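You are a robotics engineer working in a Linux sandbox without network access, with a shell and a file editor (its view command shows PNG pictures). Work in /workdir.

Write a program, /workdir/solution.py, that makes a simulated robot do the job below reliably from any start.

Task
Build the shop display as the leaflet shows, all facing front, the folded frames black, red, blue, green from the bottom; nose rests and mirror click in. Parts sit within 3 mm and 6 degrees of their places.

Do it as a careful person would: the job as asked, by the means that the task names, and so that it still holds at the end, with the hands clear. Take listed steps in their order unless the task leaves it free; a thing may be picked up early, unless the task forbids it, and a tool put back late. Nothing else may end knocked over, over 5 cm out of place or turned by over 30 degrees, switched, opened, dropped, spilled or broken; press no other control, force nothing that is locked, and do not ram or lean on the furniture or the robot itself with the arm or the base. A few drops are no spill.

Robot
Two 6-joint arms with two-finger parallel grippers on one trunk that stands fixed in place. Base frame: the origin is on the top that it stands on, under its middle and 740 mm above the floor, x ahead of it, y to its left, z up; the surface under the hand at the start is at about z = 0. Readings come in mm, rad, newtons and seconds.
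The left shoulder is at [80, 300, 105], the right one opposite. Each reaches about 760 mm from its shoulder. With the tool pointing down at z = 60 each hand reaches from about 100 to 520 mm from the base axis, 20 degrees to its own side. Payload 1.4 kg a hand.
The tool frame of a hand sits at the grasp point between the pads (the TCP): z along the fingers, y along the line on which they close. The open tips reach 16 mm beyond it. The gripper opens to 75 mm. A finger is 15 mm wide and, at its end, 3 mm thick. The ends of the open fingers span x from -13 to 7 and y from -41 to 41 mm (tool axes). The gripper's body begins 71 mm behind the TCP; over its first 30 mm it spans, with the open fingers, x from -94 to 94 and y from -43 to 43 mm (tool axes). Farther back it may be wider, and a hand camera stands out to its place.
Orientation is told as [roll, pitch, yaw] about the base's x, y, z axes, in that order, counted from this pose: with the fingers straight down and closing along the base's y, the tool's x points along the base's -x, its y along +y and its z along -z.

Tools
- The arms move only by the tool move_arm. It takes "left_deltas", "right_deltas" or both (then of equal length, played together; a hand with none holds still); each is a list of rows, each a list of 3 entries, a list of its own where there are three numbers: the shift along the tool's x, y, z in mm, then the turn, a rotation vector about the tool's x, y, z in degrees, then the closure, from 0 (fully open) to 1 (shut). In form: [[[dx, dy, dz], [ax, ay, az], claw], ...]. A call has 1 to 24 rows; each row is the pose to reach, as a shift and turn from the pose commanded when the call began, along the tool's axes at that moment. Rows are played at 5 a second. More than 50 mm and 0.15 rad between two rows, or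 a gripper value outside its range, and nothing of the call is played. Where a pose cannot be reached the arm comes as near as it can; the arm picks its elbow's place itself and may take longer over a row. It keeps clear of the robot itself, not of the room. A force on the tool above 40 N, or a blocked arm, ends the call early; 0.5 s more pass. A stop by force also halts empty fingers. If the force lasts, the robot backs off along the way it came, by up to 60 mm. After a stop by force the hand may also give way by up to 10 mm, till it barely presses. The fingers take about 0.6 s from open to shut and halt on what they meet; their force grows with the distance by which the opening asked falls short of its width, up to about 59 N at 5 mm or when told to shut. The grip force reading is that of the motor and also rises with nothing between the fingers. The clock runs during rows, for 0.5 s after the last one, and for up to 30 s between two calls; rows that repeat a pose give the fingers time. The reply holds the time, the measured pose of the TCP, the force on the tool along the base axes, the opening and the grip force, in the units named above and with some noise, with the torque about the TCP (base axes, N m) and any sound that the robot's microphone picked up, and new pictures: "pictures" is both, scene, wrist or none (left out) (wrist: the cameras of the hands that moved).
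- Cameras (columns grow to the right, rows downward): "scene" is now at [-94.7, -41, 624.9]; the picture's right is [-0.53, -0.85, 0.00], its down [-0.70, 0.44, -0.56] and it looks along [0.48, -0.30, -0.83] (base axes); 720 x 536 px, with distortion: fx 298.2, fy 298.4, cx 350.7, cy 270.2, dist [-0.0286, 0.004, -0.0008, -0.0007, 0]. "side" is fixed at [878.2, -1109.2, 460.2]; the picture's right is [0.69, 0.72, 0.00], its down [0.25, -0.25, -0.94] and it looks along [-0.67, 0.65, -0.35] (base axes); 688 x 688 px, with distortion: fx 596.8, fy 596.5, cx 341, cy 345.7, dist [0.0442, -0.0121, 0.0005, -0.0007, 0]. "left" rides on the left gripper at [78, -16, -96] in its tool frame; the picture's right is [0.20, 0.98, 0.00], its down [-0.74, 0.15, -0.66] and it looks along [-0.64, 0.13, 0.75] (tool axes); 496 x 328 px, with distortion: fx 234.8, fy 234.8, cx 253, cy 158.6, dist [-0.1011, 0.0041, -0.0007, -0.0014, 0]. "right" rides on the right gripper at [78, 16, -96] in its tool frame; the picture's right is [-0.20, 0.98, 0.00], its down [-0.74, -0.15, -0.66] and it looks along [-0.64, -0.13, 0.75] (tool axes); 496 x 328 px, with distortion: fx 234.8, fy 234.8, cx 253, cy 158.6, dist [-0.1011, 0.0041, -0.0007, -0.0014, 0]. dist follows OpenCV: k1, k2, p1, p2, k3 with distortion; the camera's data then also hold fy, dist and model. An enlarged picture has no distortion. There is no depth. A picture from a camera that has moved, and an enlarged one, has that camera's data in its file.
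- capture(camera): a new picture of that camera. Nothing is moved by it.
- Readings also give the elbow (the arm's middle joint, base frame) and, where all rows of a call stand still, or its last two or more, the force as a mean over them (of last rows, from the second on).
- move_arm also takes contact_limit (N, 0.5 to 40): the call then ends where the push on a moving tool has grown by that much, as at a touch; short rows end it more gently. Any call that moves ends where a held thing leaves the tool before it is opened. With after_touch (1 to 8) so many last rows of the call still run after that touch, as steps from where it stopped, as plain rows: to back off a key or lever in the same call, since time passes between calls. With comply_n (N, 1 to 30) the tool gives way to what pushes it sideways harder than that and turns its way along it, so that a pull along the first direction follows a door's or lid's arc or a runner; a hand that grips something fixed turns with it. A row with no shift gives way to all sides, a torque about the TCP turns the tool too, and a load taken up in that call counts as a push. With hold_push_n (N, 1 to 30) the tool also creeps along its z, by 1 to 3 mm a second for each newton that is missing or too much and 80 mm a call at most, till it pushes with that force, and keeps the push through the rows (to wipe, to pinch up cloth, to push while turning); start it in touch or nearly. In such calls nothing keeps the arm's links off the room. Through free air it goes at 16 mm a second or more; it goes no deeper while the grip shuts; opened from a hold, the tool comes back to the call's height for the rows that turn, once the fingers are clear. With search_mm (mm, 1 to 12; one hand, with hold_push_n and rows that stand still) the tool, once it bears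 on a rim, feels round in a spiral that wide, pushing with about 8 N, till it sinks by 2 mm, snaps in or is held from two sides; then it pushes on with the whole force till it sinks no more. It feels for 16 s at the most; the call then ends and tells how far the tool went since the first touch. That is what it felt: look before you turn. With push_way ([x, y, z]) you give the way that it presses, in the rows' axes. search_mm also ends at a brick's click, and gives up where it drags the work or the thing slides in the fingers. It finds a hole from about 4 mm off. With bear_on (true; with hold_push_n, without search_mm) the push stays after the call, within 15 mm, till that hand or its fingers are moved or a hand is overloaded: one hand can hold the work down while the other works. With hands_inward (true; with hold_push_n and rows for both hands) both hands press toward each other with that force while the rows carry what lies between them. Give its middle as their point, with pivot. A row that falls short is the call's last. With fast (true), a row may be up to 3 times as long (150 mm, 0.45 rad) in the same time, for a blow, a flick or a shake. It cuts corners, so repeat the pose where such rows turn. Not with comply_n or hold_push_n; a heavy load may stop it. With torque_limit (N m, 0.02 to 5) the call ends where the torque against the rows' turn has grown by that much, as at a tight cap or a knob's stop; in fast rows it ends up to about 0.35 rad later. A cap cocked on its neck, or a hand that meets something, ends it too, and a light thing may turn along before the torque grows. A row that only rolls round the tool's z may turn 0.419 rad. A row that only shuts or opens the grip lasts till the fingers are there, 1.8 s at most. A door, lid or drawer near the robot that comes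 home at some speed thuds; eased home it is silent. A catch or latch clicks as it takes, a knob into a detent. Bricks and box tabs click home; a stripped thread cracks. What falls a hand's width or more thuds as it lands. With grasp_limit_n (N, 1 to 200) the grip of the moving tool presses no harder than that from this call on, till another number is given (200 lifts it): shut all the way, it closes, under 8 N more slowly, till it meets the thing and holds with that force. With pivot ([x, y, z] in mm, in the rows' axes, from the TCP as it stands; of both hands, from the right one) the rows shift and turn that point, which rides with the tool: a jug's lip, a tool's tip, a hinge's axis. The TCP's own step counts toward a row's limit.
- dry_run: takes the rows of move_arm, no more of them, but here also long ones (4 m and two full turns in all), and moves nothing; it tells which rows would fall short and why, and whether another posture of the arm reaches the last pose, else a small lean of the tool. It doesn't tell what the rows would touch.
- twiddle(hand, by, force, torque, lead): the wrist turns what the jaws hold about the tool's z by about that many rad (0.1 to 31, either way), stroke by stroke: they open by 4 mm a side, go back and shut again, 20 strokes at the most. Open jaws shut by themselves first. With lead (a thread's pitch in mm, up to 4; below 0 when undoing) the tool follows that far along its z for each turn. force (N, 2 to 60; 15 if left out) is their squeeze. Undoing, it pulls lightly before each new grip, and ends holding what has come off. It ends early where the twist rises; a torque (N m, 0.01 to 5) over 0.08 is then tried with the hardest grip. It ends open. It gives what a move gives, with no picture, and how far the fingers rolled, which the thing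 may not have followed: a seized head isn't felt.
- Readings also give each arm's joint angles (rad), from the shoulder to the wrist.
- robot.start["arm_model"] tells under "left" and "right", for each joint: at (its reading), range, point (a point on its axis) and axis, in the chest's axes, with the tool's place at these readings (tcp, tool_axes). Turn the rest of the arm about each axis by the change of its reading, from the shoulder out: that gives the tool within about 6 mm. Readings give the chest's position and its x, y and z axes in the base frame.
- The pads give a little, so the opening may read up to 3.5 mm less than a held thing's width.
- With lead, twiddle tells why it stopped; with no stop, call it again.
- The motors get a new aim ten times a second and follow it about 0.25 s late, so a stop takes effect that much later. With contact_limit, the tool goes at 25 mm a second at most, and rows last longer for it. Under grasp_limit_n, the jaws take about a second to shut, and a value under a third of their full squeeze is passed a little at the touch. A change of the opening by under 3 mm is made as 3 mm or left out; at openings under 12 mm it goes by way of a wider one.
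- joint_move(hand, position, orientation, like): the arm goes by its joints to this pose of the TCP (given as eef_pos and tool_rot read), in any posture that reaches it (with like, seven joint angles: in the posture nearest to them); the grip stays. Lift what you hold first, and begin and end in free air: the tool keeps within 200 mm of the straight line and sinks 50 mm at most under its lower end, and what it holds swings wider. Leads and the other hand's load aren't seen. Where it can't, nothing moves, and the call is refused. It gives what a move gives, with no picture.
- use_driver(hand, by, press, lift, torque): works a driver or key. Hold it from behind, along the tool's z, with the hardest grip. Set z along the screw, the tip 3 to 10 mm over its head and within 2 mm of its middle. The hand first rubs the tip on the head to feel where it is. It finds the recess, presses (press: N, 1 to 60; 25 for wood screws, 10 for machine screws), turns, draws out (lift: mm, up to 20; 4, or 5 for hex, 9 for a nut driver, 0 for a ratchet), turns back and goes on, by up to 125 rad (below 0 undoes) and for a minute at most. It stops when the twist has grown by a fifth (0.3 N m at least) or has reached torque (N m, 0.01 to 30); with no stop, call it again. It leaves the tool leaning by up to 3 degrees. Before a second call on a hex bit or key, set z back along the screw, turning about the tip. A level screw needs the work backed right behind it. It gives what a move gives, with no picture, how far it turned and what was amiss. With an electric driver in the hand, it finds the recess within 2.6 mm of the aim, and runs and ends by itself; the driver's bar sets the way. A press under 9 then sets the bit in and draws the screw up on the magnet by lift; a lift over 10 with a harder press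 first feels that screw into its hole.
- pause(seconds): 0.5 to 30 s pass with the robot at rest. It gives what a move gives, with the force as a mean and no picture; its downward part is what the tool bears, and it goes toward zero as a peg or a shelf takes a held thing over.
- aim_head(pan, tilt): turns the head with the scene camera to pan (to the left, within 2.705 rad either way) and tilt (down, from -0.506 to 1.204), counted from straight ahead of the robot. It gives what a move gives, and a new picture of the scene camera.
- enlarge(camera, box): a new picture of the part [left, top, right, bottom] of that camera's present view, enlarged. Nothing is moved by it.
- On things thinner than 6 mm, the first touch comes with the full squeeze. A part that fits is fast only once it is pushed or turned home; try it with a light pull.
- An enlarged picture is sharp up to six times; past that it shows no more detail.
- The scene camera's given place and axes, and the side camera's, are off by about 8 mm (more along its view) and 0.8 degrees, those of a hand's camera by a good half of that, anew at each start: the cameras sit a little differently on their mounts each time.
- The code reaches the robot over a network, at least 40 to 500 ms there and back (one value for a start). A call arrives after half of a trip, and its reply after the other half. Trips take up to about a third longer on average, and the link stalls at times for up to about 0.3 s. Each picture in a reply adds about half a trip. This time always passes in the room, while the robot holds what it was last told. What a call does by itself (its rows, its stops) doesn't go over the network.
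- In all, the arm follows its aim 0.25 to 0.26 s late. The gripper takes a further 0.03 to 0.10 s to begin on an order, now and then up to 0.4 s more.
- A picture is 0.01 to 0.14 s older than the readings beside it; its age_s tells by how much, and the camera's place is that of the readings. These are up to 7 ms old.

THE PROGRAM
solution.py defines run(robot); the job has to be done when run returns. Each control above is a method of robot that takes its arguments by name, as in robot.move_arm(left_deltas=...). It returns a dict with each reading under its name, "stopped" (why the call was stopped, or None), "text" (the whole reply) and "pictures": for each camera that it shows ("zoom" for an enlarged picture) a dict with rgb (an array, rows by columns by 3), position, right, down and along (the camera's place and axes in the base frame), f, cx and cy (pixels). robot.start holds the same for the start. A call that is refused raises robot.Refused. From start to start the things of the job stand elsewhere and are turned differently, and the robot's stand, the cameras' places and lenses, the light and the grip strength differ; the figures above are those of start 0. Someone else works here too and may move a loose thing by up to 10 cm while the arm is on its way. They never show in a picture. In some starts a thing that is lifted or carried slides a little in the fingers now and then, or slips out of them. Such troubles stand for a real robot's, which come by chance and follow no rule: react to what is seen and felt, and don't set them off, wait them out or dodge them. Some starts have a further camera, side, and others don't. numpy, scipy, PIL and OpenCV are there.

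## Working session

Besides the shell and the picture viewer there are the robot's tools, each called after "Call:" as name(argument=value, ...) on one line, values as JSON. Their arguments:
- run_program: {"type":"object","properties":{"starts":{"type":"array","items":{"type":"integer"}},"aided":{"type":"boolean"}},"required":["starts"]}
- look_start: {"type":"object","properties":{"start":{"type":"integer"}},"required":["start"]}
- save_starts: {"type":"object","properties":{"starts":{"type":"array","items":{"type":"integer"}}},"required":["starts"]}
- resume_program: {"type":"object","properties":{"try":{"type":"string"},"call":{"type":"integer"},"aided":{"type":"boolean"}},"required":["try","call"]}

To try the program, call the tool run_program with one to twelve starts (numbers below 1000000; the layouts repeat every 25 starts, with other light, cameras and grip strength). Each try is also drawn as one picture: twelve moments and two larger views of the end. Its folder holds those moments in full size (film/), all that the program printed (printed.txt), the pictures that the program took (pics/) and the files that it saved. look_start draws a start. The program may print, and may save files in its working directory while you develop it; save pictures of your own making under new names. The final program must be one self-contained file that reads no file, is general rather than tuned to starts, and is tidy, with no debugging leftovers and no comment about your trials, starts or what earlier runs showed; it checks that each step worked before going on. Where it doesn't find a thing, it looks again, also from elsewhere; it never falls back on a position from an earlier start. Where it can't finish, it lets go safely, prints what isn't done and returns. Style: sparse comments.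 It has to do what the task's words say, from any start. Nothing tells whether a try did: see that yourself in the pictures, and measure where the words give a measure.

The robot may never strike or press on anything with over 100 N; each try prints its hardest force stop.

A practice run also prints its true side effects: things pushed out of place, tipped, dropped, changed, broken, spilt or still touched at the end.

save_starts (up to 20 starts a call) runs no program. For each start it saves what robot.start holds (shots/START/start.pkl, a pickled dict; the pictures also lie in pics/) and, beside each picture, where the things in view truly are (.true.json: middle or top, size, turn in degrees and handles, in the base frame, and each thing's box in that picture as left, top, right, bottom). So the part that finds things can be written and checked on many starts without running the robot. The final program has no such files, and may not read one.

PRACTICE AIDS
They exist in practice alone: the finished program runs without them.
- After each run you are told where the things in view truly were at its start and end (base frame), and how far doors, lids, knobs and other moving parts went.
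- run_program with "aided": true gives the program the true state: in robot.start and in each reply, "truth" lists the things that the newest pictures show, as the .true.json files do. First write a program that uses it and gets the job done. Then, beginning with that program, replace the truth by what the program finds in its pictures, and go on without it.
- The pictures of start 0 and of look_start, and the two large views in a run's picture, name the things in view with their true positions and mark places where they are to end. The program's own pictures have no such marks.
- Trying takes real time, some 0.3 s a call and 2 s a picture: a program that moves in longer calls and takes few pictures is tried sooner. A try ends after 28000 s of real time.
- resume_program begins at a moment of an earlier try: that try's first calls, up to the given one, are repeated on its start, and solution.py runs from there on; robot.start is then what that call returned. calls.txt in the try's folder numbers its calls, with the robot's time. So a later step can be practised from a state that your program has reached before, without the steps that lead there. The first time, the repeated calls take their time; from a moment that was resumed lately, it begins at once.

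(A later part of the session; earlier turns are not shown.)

```bash
cd /workdir && cat src/e_rig.py
```

```text
# ---------------------------------------------------------------- seeing the bench

BENCH_AREA = np.array([[70, -830], [490, 230]])
POLE = Shape([rod([0, 0, 0], [0, 0, 60], 48, UNKNOWN, 8), rod([0, 0, 60], [-130, 0, 520], 25, UNKNOWN, 8)])
BEHIND = Shape([prism([(90, 0), (-70, 270), (-250, 0)], 1, -1000, -430, UNKNOWN)])


def pixel_grid(low, high, step):
    return np.stack(np.meshgrid(np.arange(low[0], high[0], step), np.arange(low[1], high[1], step)), -1)


def balanced(view):
    """The picture, scaled so that the bench has its usual colour."""
    rgb = view.smooth[::3, ::3].reshape(-1, 3)
    green = rgb[(rgb[:, 1] > 1.3 * rgb[:, 0]) & (rgb[:, 1] > rgb[:, 2])]
    return view.smooth * (BENCH.top / np.median(green, axis=0) if len(green) else 1)


def frame_colour(view, frame, bodies):
    """Name of the colour that the view shows on the frame."""
    uv = view.project(apply(frame.world(), frame.shape.corners))[0]
    low, high = np.clip([uv.min(0), uv.max(0) + 1], 0, view.size).astype(int)
    grid = pixel_grid(low, high, max(int((high - low).max()) // 160, 1))
    own = trace(bodies, view.camera.world()[:3, 3], view.rays(grid.reshape(-1, 2)))[1] == bodies.index(frame)
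    core = cv2.erode(own.reshape(grid.shape[:2]).astype(np.uint8), np.ones((3, 3))) > 0
    if core.sum() < 20:
        return None
    r, g, b = np.log(balanced(view)[grid[core][:, 1], grid[core][:, 0]] + 4).T
    red, blue = np.median(r - g), np.median(b - g)
    return 'red' if red > 0.25 else 'blue' if blue > 0.15 else 'black' if red + blue > -1.05 else 'green'


class Finder:
    """Proposes places on the bench for groups of bodies, by how their colours match some views."""

    CELL = 90
    SHIFTS = pixel_grid((-45, -45), (45, 45), 4.5).reshape(-1, 2)

    def __init__(self, views, known):
        self.views, self.maps, self.tones, self.bare = views, {}, {}, {}
        known = [Node(body.name, body.shape.hull, body.world()) for body in known]
        for view in views:
            self.tones[view] = tone(balanced(view)).astype(np.float32)
            grid = pixel_grid((0, 0), view.size, 4)
            bare = trace(known, view.camera.world()[:3, 3], view.rays(grid.reshape(-1, 2)))[1].reshape(grid.shape[:2]) < 0
            bare = cv2.erode(cv2.resize(bare.astype(np.float32), tuple((view.size - 2).tolist())), np.ones((3, 3)))
            self.bare[view] = np.pad(bare, 1)

    def likeness(self, view, colour):
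        key = view, *np.round(tone(colour) * 5)
        if key not in self.maps:
            d = self.tones[view] - tone(colour).astype(np.float32)
            level = d.mean(-1)
            self.maps[key] = np.exp(-((d - level[..., None]) ** 2).sum(-1) / 0.04 - level ** 2 / 0.3) * self.bare[view]
        return self.maps[key]

    def strokes(self, view):
        """Where the view shows thin dark things."""
        if view not in self.maps:
            green = self.tones[view][..., 1]
            size = int(8 * view.f[0] / view.camera.world()[2, 3]) | 1
            depth = cv2.morphologyEx(green, cv2.MORPH_BLACKHAT, cv2.getStructuringElement(cv2.MORPH_ELLIPSE, (size, size)))
            self.maps[view] = cv2.GaussianBlur(np.clip(depth / 0.2 - 0.3, 0, 1.6), (0, 0), size / 10) * self.bare[view]
        return self.maps[view]

    def scores(self, view, points, colours, thin):
        """For every shift of the points, how much more they fall on their colours than on the bench."""
        uv = view.project(points + np.eye(3, k=-1)[:, None])[0].astype(np.float32)
        uv = uv[0] + np.tensordot(self.SHIFTS.astype(np.float32), uv[1:] - uv[0], 1)
        if thin:
            return view.read(uv, self.strokes(view)).mean(1)
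        total, keys = -view.read(uv, self.likeness(view, BENCH.top)).sum(1), np.round(tone(colours) * 5) @ [1, 100, 10000]
        for key, i in zip(*np.unique(keys, return_index=True)):
            total += view.read(uv[:, keys == key], self.likeness(view, colours[i])).sum(1)
        return total / len(points)

    def exposure(self, view, points):
        """How well the view shows these points."""
        clear = view.read(view.project(points[None])[0], self.bare[view])[0] * view.inside(points)
        return clear.mean() + 0.2 * view.inside(points, 25).mean()

    def best(self, bodies, centre, yaw):
        """Best score and pose of the bodies' common root within one cell, at one turn."""
        root = bodies[0].line()[-1]
        root.T = pose(centre, rz(yaw))
        corners = np.vstack([apply(body.world(), body.shape.corners) for body in bodies])
        view = max(self.views, key=lambda view: self.exposure(view, corners))
        uv, z = view.project(corners)
        if z.min() < 30 or not view.inside(corners).any():
            return 0, root.T, view
        pitch, eye = np.ptp(uv, axis=0).prod() ** 0.5 / 36, view.camera.world()[:3, 3]
        grid = pixel_grid(uv.min(0) - 3 * pitch, uv.max(0) + 3 * pitch, pitch)
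        rays = view.rays(grid.reshape(-1, 2))
        depth, which, colour = trace(bodies, eye, rays)[:3]
        own = (which >= 0).reshape(grid.shape[:2]).astype(np.uint8)
        on, off = (k[np.linspace(0, len(k) - 1, 80).astype(int)] for k in map(np.flatnonzero, (own, cv2.dilate(own, np.ones((5, 5))) > own)))
        points, thin = eye + rays * depth[:, None], bodies[0].name in FRAME_COLOURS
        scores = self.scores(view, points[on], colour[on], thin)
        scores -= self.scores(view, points[off], np.tile(np.median(colour[on], 0), (80, 1)), thin)
        return scores.max(), pose(centre + np.r_[self.SHIFTS[scores.argmax()], 0], rz(yaw)), view

    def guesses(self, bodies, turn):
        """Distinct (score, pose, view), best first, with the root turned by up to so many degrees either way."""
        size = max(body.shape.radius for body in bodies)
        cells = pixel_grid(*(BENCH_AREA + self.CELL / 2), self.CELL).reshape(-1, 2) @ np.eye(2, 3)
        rough, fine = (np.outer(np.arange(0, turn, step), [1, -1]).ravel()[1:] for step in (22, min(400 / size, 6)))
        cells = sorted(cells, key=lambda c: -max(self.best(bodies, c, yaw)[0] for yaw in rough))[:8]
        guesses = []
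        for guess in sorted((self.best(bodies, c, yaw) for c in cells for yaw in fine), key=lambda g: -g[0]):
            if all(np.linalg.norm(gap(guess[1], g[1]) * [1, 1, 1, 0, 0, 40]) > 22 for g in guesses):
                guesses.append(guess)
        return guesses


class Rig:
    """The robot, and what it believes about the things on the bench."""

    def __init__(self, robot):
        self.robot, self.belief, self.things, self.heard = robot, Belief(), [], ''
        self.right, self.left = self.arms = Arm(self, 'right'), Arm(self, 'left')
        pictures = robot.start['pictures']
        self.head = Node('scene', T=camera_pose(pictures['scene']))
        self.belief.reset(self.head, spread([8, 8, 14], 0.9))
        self.wide = {camera: View(pictures[camera.name], camera) for camera in (self.head, self.right.camera, self.left.camera)}
        for arm in self.arms:
            self.learn([self.wide[arm.camera]], arm.fingers)

    def call(self, name, **arguments):
        reply = getattr(self.robot, name)(**arguments)
        self.heard += str(reply.get('heard', ''))
        if 'right_eef_pos' in reply:
            for arm in self.arms:
                arm.read(reply)
        return reply

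    def bodies(self):
        return self.things + self.right.bodies() + self.left.bodies()

    def obstacles(self, arm, but=()):
        bodies = [b for b in self.bodies() if b not in but and b not in arm.links and arm.hand not in b.line()]
        return [body.placed() for body in bodies] + [(POLE, np.eye(4)), (BEHIND, np.eye(4))]

    def picture(self, camera, points=None, most=6.0):
        """A view from the camera, enlarged as far as the points allow."""
        wide = self.wide[camera]
        if points is not None:
            uv, z = wide.project(np.array(points))
            uv = np.clip(uv[z > 15], 0, wide.size)
            if len(uv):
                half = wide.size / 2 * np.clip((np.ptp(uv, axis=0) / wide.size).max() + 0.04, 1 / most, 1)
                centre = np.clip((uv.min(0) + uv.max(0)) / 2, half, wide.size - half)
                box = np.r_[centre - half, centre + half].astype(int).tolist()
                return View(self.call('enlarge', camera=camera.name, box=box)['pictures']['zoom'], camera)
        return View(self.call('capture', camera=camera.name)['pictures'][camera.name], camera)

    def survey(self):
        """Overlapping views of the whole bench from the head."""
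        (x0, y0), (x1, y1) = BENCH_AREA
        bands = np.linspace(y0, y1 - 520, 3)
        return [self.picture(self.head, [(x, y + dy, 0) for x in (x0, x1) for dy in (0, 520)]) for y in bands]

    def match(self, views, shown, wide=False):
        """Fit of the shown bodies to the views; it moves them till it is accepted or undone."""
        bodies = self.bodies()
        fit = self.belief.fit(views, bodies + [body for body in shown if body not in bodies], shown)
        if wide:
            fit.search()
        fit.refine(8)
        fit.refine(4)
        return fit

    def look(self, arm, focus, points=None):
        """Learns from the hand's and the head's view of the focus and its surroundings; returns the fit."""
        points = np.vstack([apply(body.world(), body.shape.hull.corners) for body in focus]) if points is None else points
        middle, size = points.mean(0), np.ptp(points, axis=0).max()
        self.call('pause', seconds=0.5)
        views = [self.picture(self.head, np.vstack([points, middle + 55 * np.vstack([np.eye(3), -np.eye(3)])]))]
        if arm:
            views.append(self.picture(arm.camera))
            if size < 150:
                views.append(self.picture(arm.camera, points, 2.5))
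        return self.learn(views, [b for b in self.things if b in focus or np.linalg.norm(b.world()[:3, 3] - middle) < 330])

    def learn(self, views, shown):
        """Accepts the fit of those bodies that the views bear out."""
        fit = first = self.match(views, shown, wide=True)
        doubtful = [body for body in shown if fit.laid(body) > 10 and fit.firmness(body) < 0.35]
        if doubtful:
            fit.undo()
            fit = self.match(views, [body for body in shown if body not in doubtful], wide=True)
            fit.support.update({body: first.support[body] for body in doubtful})
        if fit.share() > 0.5:
            self.belief.accept(fit)
        else:
            fit.undo()
            fit.support = {}
        return fit

    def find(self, bodies, views, turn):
        """Searches the views for bodies that ride on one root; tells whether it has put them where they are."""
        root, kind = bodies[0].line()[-1], bodies[0].name
        known = [body for body in self.bodies() if body not in bodies]
        others = [thing.placed() for thing in self.things if thing not in bodies]
        trials, thin = [], kind in FRAME_COLOURS
        for score, T, view in Finder(views, known).guesses(bodies, turn)[:6 if thin else 3]:
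            if score < (0.06 if thin else 0.15) or any(trial[0] > 1 for trial in trials):
                break
            root.T = T
            if thin:
                view = self.picture(view.camera, apply(T, bodies[0].shape.hull.corners * 1.2), 4)
            self.belief.reset(root, spread([5, 5, 0.2], [0.15, 0.15, 4]))
            fit = self.match([view], bodies, wide=True)
            clear = distance([(body.shape, pose([0, 0, 3]) @ body.world()) for body in bodies], others, 1) > (-6 if thin else 0)
            if fit.share() > 0.6 and clear and (not thin or frame_colour(view, bodies[0], fit.bodies) == kind):
                trials.append((fit.share() + score / 2 + 0.2 * thin, T, view))
            fit.undo()
        if trials:
            _, root.T, view = max(trials, key=lambda trial: trial[0])
            rough = self.match([view], bodies, wide=True)
            found = [node.T for node in rough.free]
            rough.undo()
            self.belief.loosen(root, spread([60, 60, 0], [0, 0, 20]))
            fit = self.belief.fit([view], rough.bodies, bodies)
            for node, T in zip(fit.free, found):
                node.T = T
            fit.refine(4)
            self.belief.accept(fit)
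        return bool(trials)
```

```bash
cd /workdir && sed -n 1,330p src/f_job.py
```

```text
# ---------------------------------------------------------------- how each part is held and fitted

PADS = np.array([[0, 0, 8.0]])
Grip = namedtuple('Grip', 'T thick gape')


def raised(T, height):
    return pose(UP * height) @ T


def backed(T, distance):
    return T @ pose([0, 0, -distance])


def leaned(part, T, degrees):
    """The part's pose with its front tipped up, and its lowest corner as high as before."""
    R = ry(-degrees)
    return T @ pose([-R[0, 2] * part.shape.middle[2], 0, part.shape.low[2] - (part.shape.hull.corners @ R[2]).min()], R)


def grips(pads, yaws, tilts, thick, gape, frame=np.eye(4)):
    """The plainest first: the tool's pose in the part's frame, the width between the pads, and the opening around it."""
    found = [(2 * k + 6 * i + abs(tilt - tilts[0]) / 3, pose(pad, rz(yaw) @ ry(tilt) @ DOWN) @ pose([0, 0, -8]))
             for k, pad in enumerate(pads) for i, yaw in enumerate(yaws) for tilt in tilts]
    return [Grip(frame @ T, thick, gape) for _, T in sorted(found, key=lambda grip: grip[0])]


class Way:
    """How a kind of part is handled.

    back: how far the fingers reach over it; pull: the lift that frees it from its holder;
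    entry: how far above its seat it first can touch; leans: the angles at which it goes in;
    play: how closely it is lined up; proud: how high it may stand once it is in;
    squeeze: the force of the grip; snaps: whether it is to click in.
    """

    def __init__(self, grips, back, pull, entry, leans=(0,), play=0.55, proud=2.8, squeeze=200, snaps=False):
        self.grips, self.back, self.pull, self.entry = grips, back, pull, entry
        self.leans, self.play, self.proud, self.squeeze, self.snaps = leans, play, proud, squeeze, snaps


WAYS = {
    'panel': Way(grips([(22, 0, 32), (-5, 0, 60)], [0], [0, 8, -8], 8, 26), 42, 26, 12),
    'shelf': Way(grips([(0, y, 10.5) for y in (0, -25, 25, -48, 48, -62)], [90, -90], [0, -10, 10, -20, 20, -28], 44, 55),
                 16, 16, 10.2, (0, 3, 6)),
    'rest': Way(grips([(0, 0, 16.5)], [90, -90], [0, -10, 10, -20], 11, 22) + grips([(-1.5, 0, 11)], [0], [-15, -10, -20, -25, -35], 20, 31),
                18, 14, 5, play=0.35, snaps=True),
    'plate': Way(grips([(0, 0, 29), (0, 25, 29)], [-90, 90], [0, -10, 10, -20, -30], 4, 16), 22, 20, 12),
    'header': Way(grips([(0, y, 60) for y in (-60, -45, -30, -15)], [90], [0, -10, -20], 4, 20), 24, 20, 22),
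    'mirror': Way(grips([(0, 8, 12), (0, 2, 22)], [-90], [-55, -50, -60], 7.4, 22, MIRROR_DISC), 25, 18, 12,
                  play=0.7, proud=6, snaps=True),
    'frame': Way(grips([(-6, y, 35) for y in (-48, 48, -58, 58)], [-90], [-15, -25, -5, -35, -45], 12.5, 23), 18, 12, 7, (0, 3, 6), squeeze=10),
}
HEADER_FROM_THE_SIDE = grips([(0, y, 58) for y in (75, 88, 65)], [-90], [-65, -55, -75], 4, 20)
OFFSETS = pixel_grid((-3, -3), (3.1, 3.1), 0.25)
HANDOVER = pose([330, -30, 90])
SEATS = {
    'panel': [pose([-11.5, MIDDLE + side * PANEL_Y, 0]) for side in (1, -1)],
    'shelf': [pose([93.6 - RUN * level, MIDDLE, 16 + RISE * level]) for level in range(4)],
    'rest': pose([12, 0, SLAB]), 'plate': pose([132, MIDDLE, -12]), 'header': pose([-127.5, MIDDLE, 139]), 'mirror': pose([-90, 100, 0]),
}
SPOTS = {WAYS['shelf']: [(x, -55, yaw) for yaw in (0, 40) for x in (235, 205, 265)],
         WAYS['frame']: [(x, y, 90) for x in (215, 245) for y in range(-130, 41, 17)]}
LOOKOUTS = [(300, -680), (380, -20), (210, -690), (380, -660), (300, -320), (220, -60)]
PARKED = {'right': np.array([-1.0, 0, 1.5, 1.4, 1.57, 0]), 'left': np.array([-0.4, 0, 1.5, 1.4, 1.57, 0])}


def way_of(part):
    return WAYS['frame' if part.name in FRAME_COLOURS else part.name]


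def in_grip(part, shift, turn):
    """Covariance of a held part that may have shifted and turned, in the tool's axes, about the pads."""
    R, p = part.T[:3, :3], part.T[:3, 3] - [0, 0, 8]
    A = np.kron(np.eye(2), R.T)
    A[:3, 3:] = R.T @ np.cross(np.eye(3), p).T
    return A @ spread(shift, turn) @ A.T


def feet(part):
    corners = part.shape.hull.corners
    return corners[corners[:, 2] < part.shape.low[2] + 2.1]


def misfit(part, goal):
    """How far the part's feet lie from where they would be at the goal: the most sideways, and the mean height."""
    d = apply(part.world(), feet(part)) - apply(goal, feet(part))
    return np.linalg.norm(d[:, :2], axis=1).max(), d[:, 2].mean()


# ---------------------------------------------------------------- the job

class Job:
    def __init__(self, robot):
        self.rig = Rig(robot)
        self.belief, self.things = self.rig.belief, self.rig.things
        self.right, self.left = self.rig.arms
        self.seats, self.rated, self.spare, self.holes, self.plinth = {}, {}, {}, [], None

    def say(self, *words):
        pass

    def loose(self, name):
        return [thing for thing in self.things if thing.name == name and thing not in self.seats]

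    def park(self, arm):
        if np.abs(arm.q - PARKED[arm.side]).max() > 0.1:
            arm.travel(PARKED[arm.side])

    # ------------------------------------------------------------ finding things

    def overlook(self, place):
        """Views of a place on the bench, with the right hand's camera brought over it if there is room."""
        rig, arm = self.rig, self.right
        away = unit((place - arm.chain.point[0]) * [1, 1, 0])
        R = rz(math.degrees(math.atan2(away[1], away[0]))) @ ry(-10) @ DOWN
        for height in (150, 200, 250):
            q = arm.hand.joints(pose(place - 0.36 * height * away + UP * height, R))[0]
            if arm.room(q, rig.obstacles(arm)) > 15:
                arm.travel(q)
                rig.call('pause', seconds=0.5)
                return [rig.picture(arm.camera, place + 130 * np.vstack([np.eye(3), -np.eye(3)])[[0, 1, 3, 4]])]
        return []

    def vantages(self, first=()):
        """Views of the bench: as the arms stand, then with the right arm here and there."""
        yield self.rig.survey()
        self.park(self.left)
        for place in [*first, *LOOKOUTS]:
            yield self.overlook(np.r_[place[:2], 0]) + self.rig.survey()

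    def explore(self, kinds):
        """Finds kits and loose things anywhere on the bench."""
        kinds = list(kinds)
        for turn in (35, 180):
            for views in self.vantages():
                for kind in list(kinds):
                    root = Node(kind, SHAPES[kind] if kind not in KITS else None)
                    bodies = [Node(name, SHAPES[name], pose(place), root) for name, *place in KITS.get(kind, [])] or [root]
                    if self.rig.find(bodies, views, turn):
                        kinds.remove(kind)
                        self.things += bodies
                        for body in bodies[1:]:
                            self.belief.reset(body, spread([0.4, 0.4, 0.3], 0.4))
                if not kinds:
                    return
        raise Trouble('could not find: ' + ', '.join(kinds))

    def glance(self, arm, target, yaw=0, tilt=0):
        """Looks down on things well known, which tells the arm's errors."""
        arm.travel(arm.hand.joints(pose(np.r_[target[:2], 150], rz(yaw) @ ry(tilt) @ DOWN))[0])
        arm.settle(arm.q)
        return self.rig.learn([self.rig.picture(arm.camera)], self.things)

    def confirm(self, arm, part, context=()):
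        """Checks that the part is where it is thought to be, or near there."""
        for wide in (False, True):
            if part.parent in (self.right.hand, self.left.hand):
                self.belief.loosen(part, in_grip(part, [6, 0.5, 6], [1.5, 8, 1.5]) if wide else in_grip(part, [0.4, 0.1, 0.4], [0.2, 0.5, 0.2]))
            elif wide:
                self.belief.loosen(part, spread([8, 8, 0.5], [1, 1, 6]))
            fit = self.rig.look(arm, [part, *context])
            if fit.firmness(part) > 0.45:
                return True
        if part.parent in (self.right.hand, self.left.hand):
            self.belief.reset(part, in_grip(part, [1.5, 0.3, 1.5], [0.5, 2, 0.5]))
        return False

    # ------------------------------------------------------------ choosing grips

    def rate(self, arm, part, grip, T, lift, floor=0):
        """Room, up to 7, that a grip leaves with the part at T: lifted, set down, and let go. It stops at the floor."""
        obstacles = self.rig.obstacles(arm, [part] + self.right.bodies() + self.left.bodies())
        merit, q = 7, None
        for at, back, width in ((raised(T, lift), 0, grip.thick), (T, 0, grip.gape), (T, way_of(part).back, grip.gape)):
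            q, miss = arm.hand.joints(backed(at @ grip.T, back), q)
            merit = min(merit, 0.5 * arm.slack(q), 20 * (q[2] - 0.5), 7.5 - miss if back else 120 * arm.chain.margin(q) + 0.5 - 10 * miss)
            if merit > floor:
                outline = arm.outline(q, width)
                merit = min(merit, distance(outline[:4], obstacles + [(part.shape, at)], 8), 4 * distance(outline[4:], obstacles, 8) + 2)
            if merit <= floor:
                break
        return merit

    def rate_seat(self, arm, part, grip, T):
        """The like room at a seat, and the lean of the part that gives it."""
        way, key = way_of(part), (arm, len(self.things), grip.T.tobytes(), T.tobytes())
        if key not in self.rated:
            best = 0, 0
            for lean in way.leans:
                if best[0] < 7 - lean / 3:
                    best = max(best, (self.rate(arm, part, grip, leaned(part, T, lean), way.entry + 2.5, best[0]) - lean / 3, lean))
            if way.snaps and best[0]:
                best = min(best[0], arm.strength(arm.hand.joints(T @ grip.T)[0], T[:3, 3]) / 6), 0
            self.rated[key] = best
        return self.rated[key]

    def choose(self, arm, part, start, end, options=None):
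        """The room and the grip with which the part is best taken at one pose and set at another."""
        way, best = way_of(part), (0.5, None)
        for grip in options or way.grips:
            floor = best[0] + 0.3
            merit = self.rate_seat(arm, part, grip, end)[0] if floor < 7 else 0
            if merit > floor:
                merit = min(merit, self.rate(arm, part, grip, start, way.pull, floor))
            if merit > floor:
                best = merit, grip
        return best

    def spots(self, part):
        """Free places where the part may be set down for a while."""
        spots = self.holes if part.name == 'rest' else [Node('spot', None, pose([x, y, 0], rz(yaw))) for x, y, yaw in SPOTS[way_of(part)]]
        others = [(thing.shape, raised(thing.world(), 20)) for thing in self.things if thing is not part and thing.name != 'strip']
        others += [(thing.shape, raised(thing.world(), 20)) for thing in self.loose('strip') if part.name != 'rest']
        return [spot for spot in spots if distance([(part.shape, raised(spot.world(), 20))], others, 14) > 13]

    def detour(self, part, rating, floor):
        """The room, hand, grip and spot for moving the part to where the rating is better than the floor."""
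        best = floor, None, None, None
        for spot in self.spots(part):
            there = rating(spot.world()) if best[0] < 5 else 0
            for arm in self.rig.arms:
                if there > best[0] + 0.3:
                    merit, grip = self.choose(arm, part, part.world(), spot.world())
                    best = max(best, (min(merit, there), arm, grip, spot), key=lambda plan: plan[0])
        return best

    # ------------------------------------------------------------ handling

    def grasp(self, arm, part, grip):
        """Closes the hand on the part; returns False if it was not there."""
        way = way_of(part)
        if arm.opening > grip.gape + 4:
            arm.grip(grip.gape)
        arm.width = grip.gape
        arm.travel(arm.reached([backed(part.world() @ grip.T, way.back + more) for more in (22, 12, 5)]))
        arm.settle(arm.q)
        if not self.confirm(arm, part):
            return False
        for back, tolerance in ((way.back, 2), (0, 1)):
            if not back and not self.confirm(arm, part):
                return False
            goal = backed(part.world() @ grip.T, back)
            arm.slide(backed(goal, 1.5))
            arm.trim(goal, goal[:3, 2], PADS, tolerance)
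        self.say('grasp', part.name, step_of(part.world() @ grip.T, arm.hand.T))
        arm.grip(0, way.squeeze)
        self.say('closed', arm.opening)
        if not grip.thick - 4.5 < arm.opening < grip.thick + 4 or arm.opening < 0.4:
            arm.grip(grip.gape)
            arm.slide(backed(arm.hand.T, way.back))
            return False
        off = step_of(part.world() @ grip.T, arm.hand.T) * [1, 0, 1, 0, 1, 0]
        if part.name == 'rest':
            self.holes.append(Node('hole', None, part.T, part.parent))
        part.parent, part.T, arm.load, arm.hold = arm.hand, inv(moved(grip.T, off)), part, grip
        self.belief.reset(part, in_grip(part, [0.8, 0.4, 0.8], [1, 1.2, 1]))
        return True

    def release(self, arm):
        """Lets go of the load and draws the fingers back."""
        way = way_of(arm.load)
        arm.grip(arm.hold.thick)
        arm.grip(arm.hold.gape)
        arm.load = None
        arm.slide(backed(arm.hand.T, way.back))

    def pick(self, arm, part, grip):
        if not grip:
            raise Trouble(f'no grip reaches the {part.name}')
        self.park(self.left if arm is self.right else self.right)
        if not self.grasp(arm, part, grip):
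            raise Trouble(f'the {part.name} was not where it had been seen')
        arm.slide(raised(arm.hand.T, way_of(part).pull), 2.5)
        if not self.confirm(arm, part) and arm.opening < 0.5 * grip.thick:
            raise Trouble(f'the {part.name} did not come along')
        self.say('held', step_of(inv(grip.T), part.T))

    def insert(self, arm, part, seat):
        """Lines the held part up over its seat and lowers it in; where it lands on the rim, the next try goes beside that."""
        way = way_of(part)
        lean = self.rate_seat(arm, part, arm.hold._replace(T=inv(part.T)), seat.world())[1]
        rim = way.entry if seat.parent and part.name not in FRAME_COLOURS else 0
        odds = np.exp(-(OFFSETS ** 2).sum(-1) / 2)

        def goal(height):
            return raised(leaned(part, seat.world(), lean), height)

        def look():
            before = inv(seat.world()) @ part.world()
            if seat.parent:
                self.belief.loosen(seat.line()[-1], spread([0.2, 0.2, 0], [0, 0, 0.08]))
            if not self.confirm(arm, part):
                self.say('lost sight')
            return misfit(part, seat.world() @ before)[0]

        def hover(offset):
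            """The tool's pose from which a dip brings the part to its seat, and the angle of a dip by one millimetre."""
            q = arm.hand.joints(pose(np.r_[offset, 0]) @ goal(max(rim - 1, 0)) @ inv(part.T), arm.q)[0]
            heights = [apply(arm.hand.links(q - np.eye(6)[1] * angle)[1] @ part.T, feet(part))[:, 2] for angle in (0, 0.01)]
            angle = 0.01 / (heights[1] - heights[0]).mean()
            return arm.hand.links(q - np.eye(6)[1] * angle * 4.5)[1], angle

        arm.travel(arm.reached([goal(way.entry + more) @ inv(part.T) for more in (12, 8, 5)]))
        arm.settle(arm.q, 1.7)
        look()
        arm.slide(raised(hover(np.zeros(2))[0], 1))
        for attempt in range(9):
            offset = OFFSETS[np.unravel_index(cv2.blur(odds, (5, 5)).argmax(), odds.shape)]
            for tolerance in (1, 0.7, 0.7) if seat.parent else ():
                arm.trim(hover(offset)[0], -UP, apply(part.T, feet(part)), tolerance, dipping=True)
                if look() < 0.7:
                    break
            T, angle = hover(offset)
            arm.trim(T, -UP, apply(part.T, feet(part)), way.play if seat.parent else 1.5, dipping=True)
            self.say('hover', lean, offset, step_of(T, arm.hand.T), self.belief.doubt(part, seat))
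            arm.dip(angle * misfit(part, goal(max(rim - 3, -1.5)))[1])
            landed = (apply(part.world(), feet(part)) - apply(goal(0), feet(part))).mean(0)
            self.say('dipped', landed - UP * rim, arm.force)
            if not rim and landed[2] < way.proud and (not seat.parent or misfit(part, goal(0))[0] < 1 + 0.25 * attempt):
                return
            if rim and landed[2] < rim - 1.2:
                arm.slide(goal(-1) @ inv(part.T), 1.5)
                self.say('lowered', step_of(goal(0), part.world()), arm.force)
                if misfit(part, goal(0))[1] < way.proud:
                    return
            if rim:
                odds[np.abs(OFFSETS - landed[:2]).max(-1) < 0.65] *= 0.3
```

```bash
cd /workdir && sed -n 331,800p src/f_job.py; cat exp/dev.py
```

```text
            if misfit(part, goal(rim))[1] < -3:
                arm.slide(raised(arm.hand.T, -misfit(part, goal(rim))[1]))
            arm.dip(-angle * 4)
        raise Trouble(f'the {part.name} does not go in')

    def press(self, arm, part):
        """Pushes the held part down, each time harder, till it snaps in."""
        for force in range(14, 46, 6):
            if 'snap' not in self.rig.heard:
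                arm.push(force, part.world()[:3, 3])
                self.say('press', force, part.world()[:3, 3], arm.force, self.rig.heard)
        return 'snap' in self.rig.heard

    def place(self, arm, part, seat, final=True):
        self.rig.heard = ''
        self.insert(arm, part, seat)
        for _ in range(3 if final and way_of(part).snaps else 0):
            if self.press(arm, part):
                break
            arm.grip(arm.hold.thick + 4)
            arm.grip(0, way_of(part).squeeze)
        self.release(arm)
        part.parent, part.T = seat.parent, seat.T.copy()
        self.belief.reset(part, spread(1.2, 1.2))
        fit = self.rig.look(arm, [part])
        self.say('seated', part.name, step_of(seat.T, part.T), fit.firmness(part), self.rig.heard)
        if final:
            self.seats[part] = seat
            self.belief.reset(part, spread(0.3, 0.3))

    def shift(self, part, rating, floor):
        """Moves the part to a spot with a better rating, if there is one."""
        merit, arm, grip, spot = self.detour(part, rating, floor)
        if arm:
            self.say('relay', merit, spot.world()[:3, 3], heading(spot.world()))
            self.pick(arm, part, grip)
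            self.place(arm, part, spot, final=False)
        return bool(arm)

    def fit(self, arm, parts, seat):
        """Fits the first of the parts for which there is room; if need be, one is moved to a better place first."""
        def rating(part, T):
            return self.choose(arm, part, T, seat.world())[0]

        merits = []
        while len(merits) < len(parts) and max(merits, default=0) < 5:
            merits.append(rating(parts[len(merits)], parts[len(merits)].world()))
        part = parts[int(np.argmax(merits))]
        self.say('plan', part.name, max(merits), part.world()[:3, 3])
        if max(merits) < 4 and part.name in ('shelf', 'rest'):
            self.shift(part, lambda T: rating(part, T), max(merits) + 1)
        self.pick(arm, part, self.choose(arm, part, part.world(), seat.world())[1])
        self.place(arm, part, seat)

    def queue(self, name, top):
        """The loose parts of that name, the farthest first, but for the one that is best kept for the top seat."""
        parts = sorted(self.loose(name), key=lambda part: -part.world()[0, 3])
        if name not in self.spare:
            self.spare[name] = max(parts[::-1], key=lambda part: self.choose(self.right, part, part.world(), top)[0])
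        others = [part for part in parts if part is not self.spare[name]]
        return others if others and (name == 'shelf' or self.holes) else others + [self.spare[name]]

    def seated(self, name, level):
        return [part for part in self.seats if part.name == name][level]

    # ------------------------------------------------------------ the leaflet's steps

    def begin(self):
        self.explore(['strip', 'plinth', 'rack'] + ['shelf'] * 4 + ['header', 'plate'])
        self.plinth = self.loose('plinth')[0]
        shelves = np.mean([shelf.world()[:3, 3] for shelf in self.loose('shelf')], 0)
        self.glance(self.left, self.loose('strip')[0].world()[:3, 3] + [30, 40, 0], -40)
        self.glance(self.left, shelves + [0, 60, 0], -95, -25)
        self.park(self.left)
        self.glance(self.right, shelves)
        self.glance(self.right, apply(self.plinth.world(), [-20, 0, 0]), 40)

    def seat(self, T, parent=None):
        return Node('seat', None, T, parent or self.plinth)

    def panel(self, side):
        self.fit(self.right, self.loose('panel'), self.seat(SEATS['panel'][side]))

    def frames(self):
        self.explore(FRAME_COLOURS)

    def shelf(self, level):
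        self.fit(self.right, self.queue('shelf', self.plinth.world() @ SEATS['shelf'][-1]), self.seat(SEATS['shelf'][level]))

    def rest(self, level):
        top = self.seated('shelf', -1).world() @ SEATS['rest']
        self.fit(self.right, self.queue('rest', top), self.seat(SEATS['rest'], self.seated('shelf', level)))

    def plate(self):
        self.fit(self.right, self.loose('plate'), self.seat(SEATS['plate']))

    def stage(self, level):
        """Brings a frame that the header would put out of reach to the free bench on the other side."""
        part, seat = self.loose(FRAME_COLOURS[level])[0], self.seated('rest', level).world()

        def rating(T):
            self.things += [Node(name, SHAPES[name], SEATS[name], self.plinth) for name in ('header', 'mirror')]
            merit = self.choose(self.right, part, T, seat)[0]
            del self.things[-2:]
            return merit

        merit = rating(part.world())
        self.say('later', part.name, merit)
        if merit < 6:
            self.shift(part, rating, merit + 0.7)

    def header(self):
        """The right hand takes it from its holder and hands it to the left one, which alone reaches its seat."""
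        part, seat = self.loose('header')[0], self.seat(SEATS['header'])
        self.pick(self.right, part, self.choose(self.right, part, part.world(), HANDOVER)[1])
        self.right.travel(self.right.hand.joints(HANDOVER @ inv(part.T))[0])
        self.right.settle(self.right.q)
        grip = self.choose(self.left, part, part.world(), seat.world(), HEADER_FROM_THE_SIDE)[1]
        if not grip or not self.grasp(self.left, part, grip):
            raise Trouble('the header could not be handed over')
        self.release(self.right)
        self.park(self.right)
        self.place(self.left, part, seat)

    def mirror(self):
        self.fit(self.left, self.loose('mirror'), self.seat(SEATS['mirror']))

    def frame(self, level):
        self.fit(self.right, self.loose(FRAME_COLOURS[level]), self.seat(pose(), self.seated('rest', level)))

    def steps(self):
        return ([('begin',), ('panel', 0), ('panel', 1)] + [('shelf', k) for k in range(4)]
                + [('rest', k) for k in range(4)] + [('frames',), ('plate',)] + [('stage', k) for k in range(4)] + [('header',), ('mirror',)] + [('frame', k) for k in range(4)])


import pickle, time, os, sys
np.set_printoptions(precision=2, suppress=True, linewidth=200)

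class Logged:
    """Development wrapper: records calls, readings and pictures."""
    def __init__(self, robot):
        self._r = robot
        self.start = robot.start
        self.Refused = robot.Refused
        self.f = open('log.pkl', 'wb')
        self.tag = ''
        self.n = 0
        self._save('start', {}, robot.start)
    def _save(self, name, kw, r):
        d = {k: v for k, v in r.items() if k != 'pictures'}
        d['pictures'] = {c: dict(p, rgb=cv2.imencode('.png', p['rgb'])[1]) for c, p in (r.get('pictures') or {}).items()}
        pickle.dump(dict(n=self.n, name=name, kw=kw, r=d, tag=self.tag, t=time.time()), self.f)
        self.f.flush()
    def note(self, name, **kw):
        pickle.dump(dict(n=self.n, name=name, kw=kw, r={'pictures': {}}, tag=self.tag, t=time.time()), self.f)
        self.f.flush()
    def __getattr__(self, name):
        fn = getattr(self._r, name)
        def call(**kw):
            r = fn(**kw)
            self.n += 1
            self._save(name, kw, r)
            return r
        return call


import json
def fmt(w):
    if isinstance(w, np.ndarray) and w.shape == (6,): return '[%.1f %.1f %.1f | %.1f %.1f %.1f]' % (*w[:3], *np.degrees(w[3:]))
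    if isinstance(w, (float, np.floating)): return '%.2f' % w
    return str(w)
LOG = {}
def say(*words):
    r = LOG['robot']
    with open('say.txt', 'a') as f: f.write('%d %s\n' % (r.n, ' '.join(map(fmt, words))))
Job.say = lambda self, *w: say(*w)
_learn = Rig.learn
_picture = Rig.picture
def picture(self, *a, **k):
    v = _picture(self, *a, **k)
    v.n = LOG['robot'].n if 'robot' in LOG else 0
    return v
Rig.picture = picture
_play = Arm.play
def play(self, aims, **o):
    try: _play(self, aims, **o)
    finally:
        if 'robot' in LOG: LOG['robot'].note('aims', side=self.side, aims=np.array(aims), q=self.q, sag=self.sag, drag=self.drag.copy(), by=sys._getframe(1).f_code.co_name, goal=sys._getframe(1).f_locals.get('q'))
Arm.play = play
def learn(self, views, shown):
    if 'robot' in LOG:
        with open('state_%04d.pkl' % LOG['robot'].n, 'wb') as f: Saver(f).dump((self, views, shown))
    t = time.process_time()
    fit = _learn(self, views, shown)
    if 'robot' in LOG:
        say('  look %.1fs' % (time.process_time() - t), ' '.join('%s:%d/%d' % (b.name[:6], 100 * fit.firmness(b), fit.laid(b)) for b in fit.support if fit.laid(b) > 10))
        ims = []
        for v in views:
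            im = v.rgb.copy()
            for m in fit.marks:
                if m.view is v:
                    for p, g in zip(v.project(apply(m.body.world(), m.local()))[0], getattr(m, 'good', [1] * len(m.edge))):
                        cv2.circle(im, tuple(np.round(p * 16).astype(int).tolist()), 12, (0, 255, 255) if g else (255, 0, 255), -1, cv2.LINE_AA, 4)
            ims.append(cv2.resize(im, (int(im.shape[1] * 480 / im.shape[0]), 480), interpolation=cv2.INTER_CUBIC))
        cv2.imwrite('look_%04d.jpg' % LOG['robot'].n, np.hstack(ims)[:, :, ::-1])
    return fit
Rig.learn = learn

class Saver(pickle.Pickler):
    def persistent_id(self, o):
        if isinstance(o, type) and globals().get(o.__name__) is o: return 'class', o.__name__
        if isinstance(o, Logged): return 'robot', ''
        if isinstance(o, np.ndarray) and o.ndim == 3 and o.shape[0] > 200 and o.shape[1] > 200 and o.shape[2] == 3: return 'big', ''
        if isinstance(o, Shape):
            for k, s in SHAPES.items():
                if s is o: return 'shape', k
class Loader(pickle.Unpickler):
    def persistent_load(self, p):
        return {'class': lambda: globals()[p[1]], 'robot': lambda: LOG.get('robot'), 'shape': lambda: SHAPES[p[1]], 'big': lambda: None}[p[0]]()

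def run(robot):
    import traceback
    cfg = json.load(open('/workdir/dev.json'))
    robot = LOG['robot'] = Logged(robot)
    if cfg.get('from') and robot.start.get('clock', 1) > 0:
        job, first, robot.n = Loader(open(cfg['from'], 'rb')).load()
        if cfg.get('patch'): exec(cfg['patch'])
    else:
        job, first = Job(robot), 0
    try:
        for k, step in list(enumerate(job.steps()))[first:cfg.get('stop', 99)] + [(None, None)]:
            k = cfg.get('stop', 99) if k is None else k
            with open('ckpt_%02d_call%d.pkl' % (k, robot.n), 'wb') as f: Saver(f).dump((job, k, robot.n))
            if step is None: break
            say('==', k, *step)
            getattr(job, step[0])(*step[1:])
    except Exception:
        say(traceback.format_exc())
        print('failed')
    with open('end.pkl', 'wb') as f: Saver(f).dump((job, None, robot.n))
```

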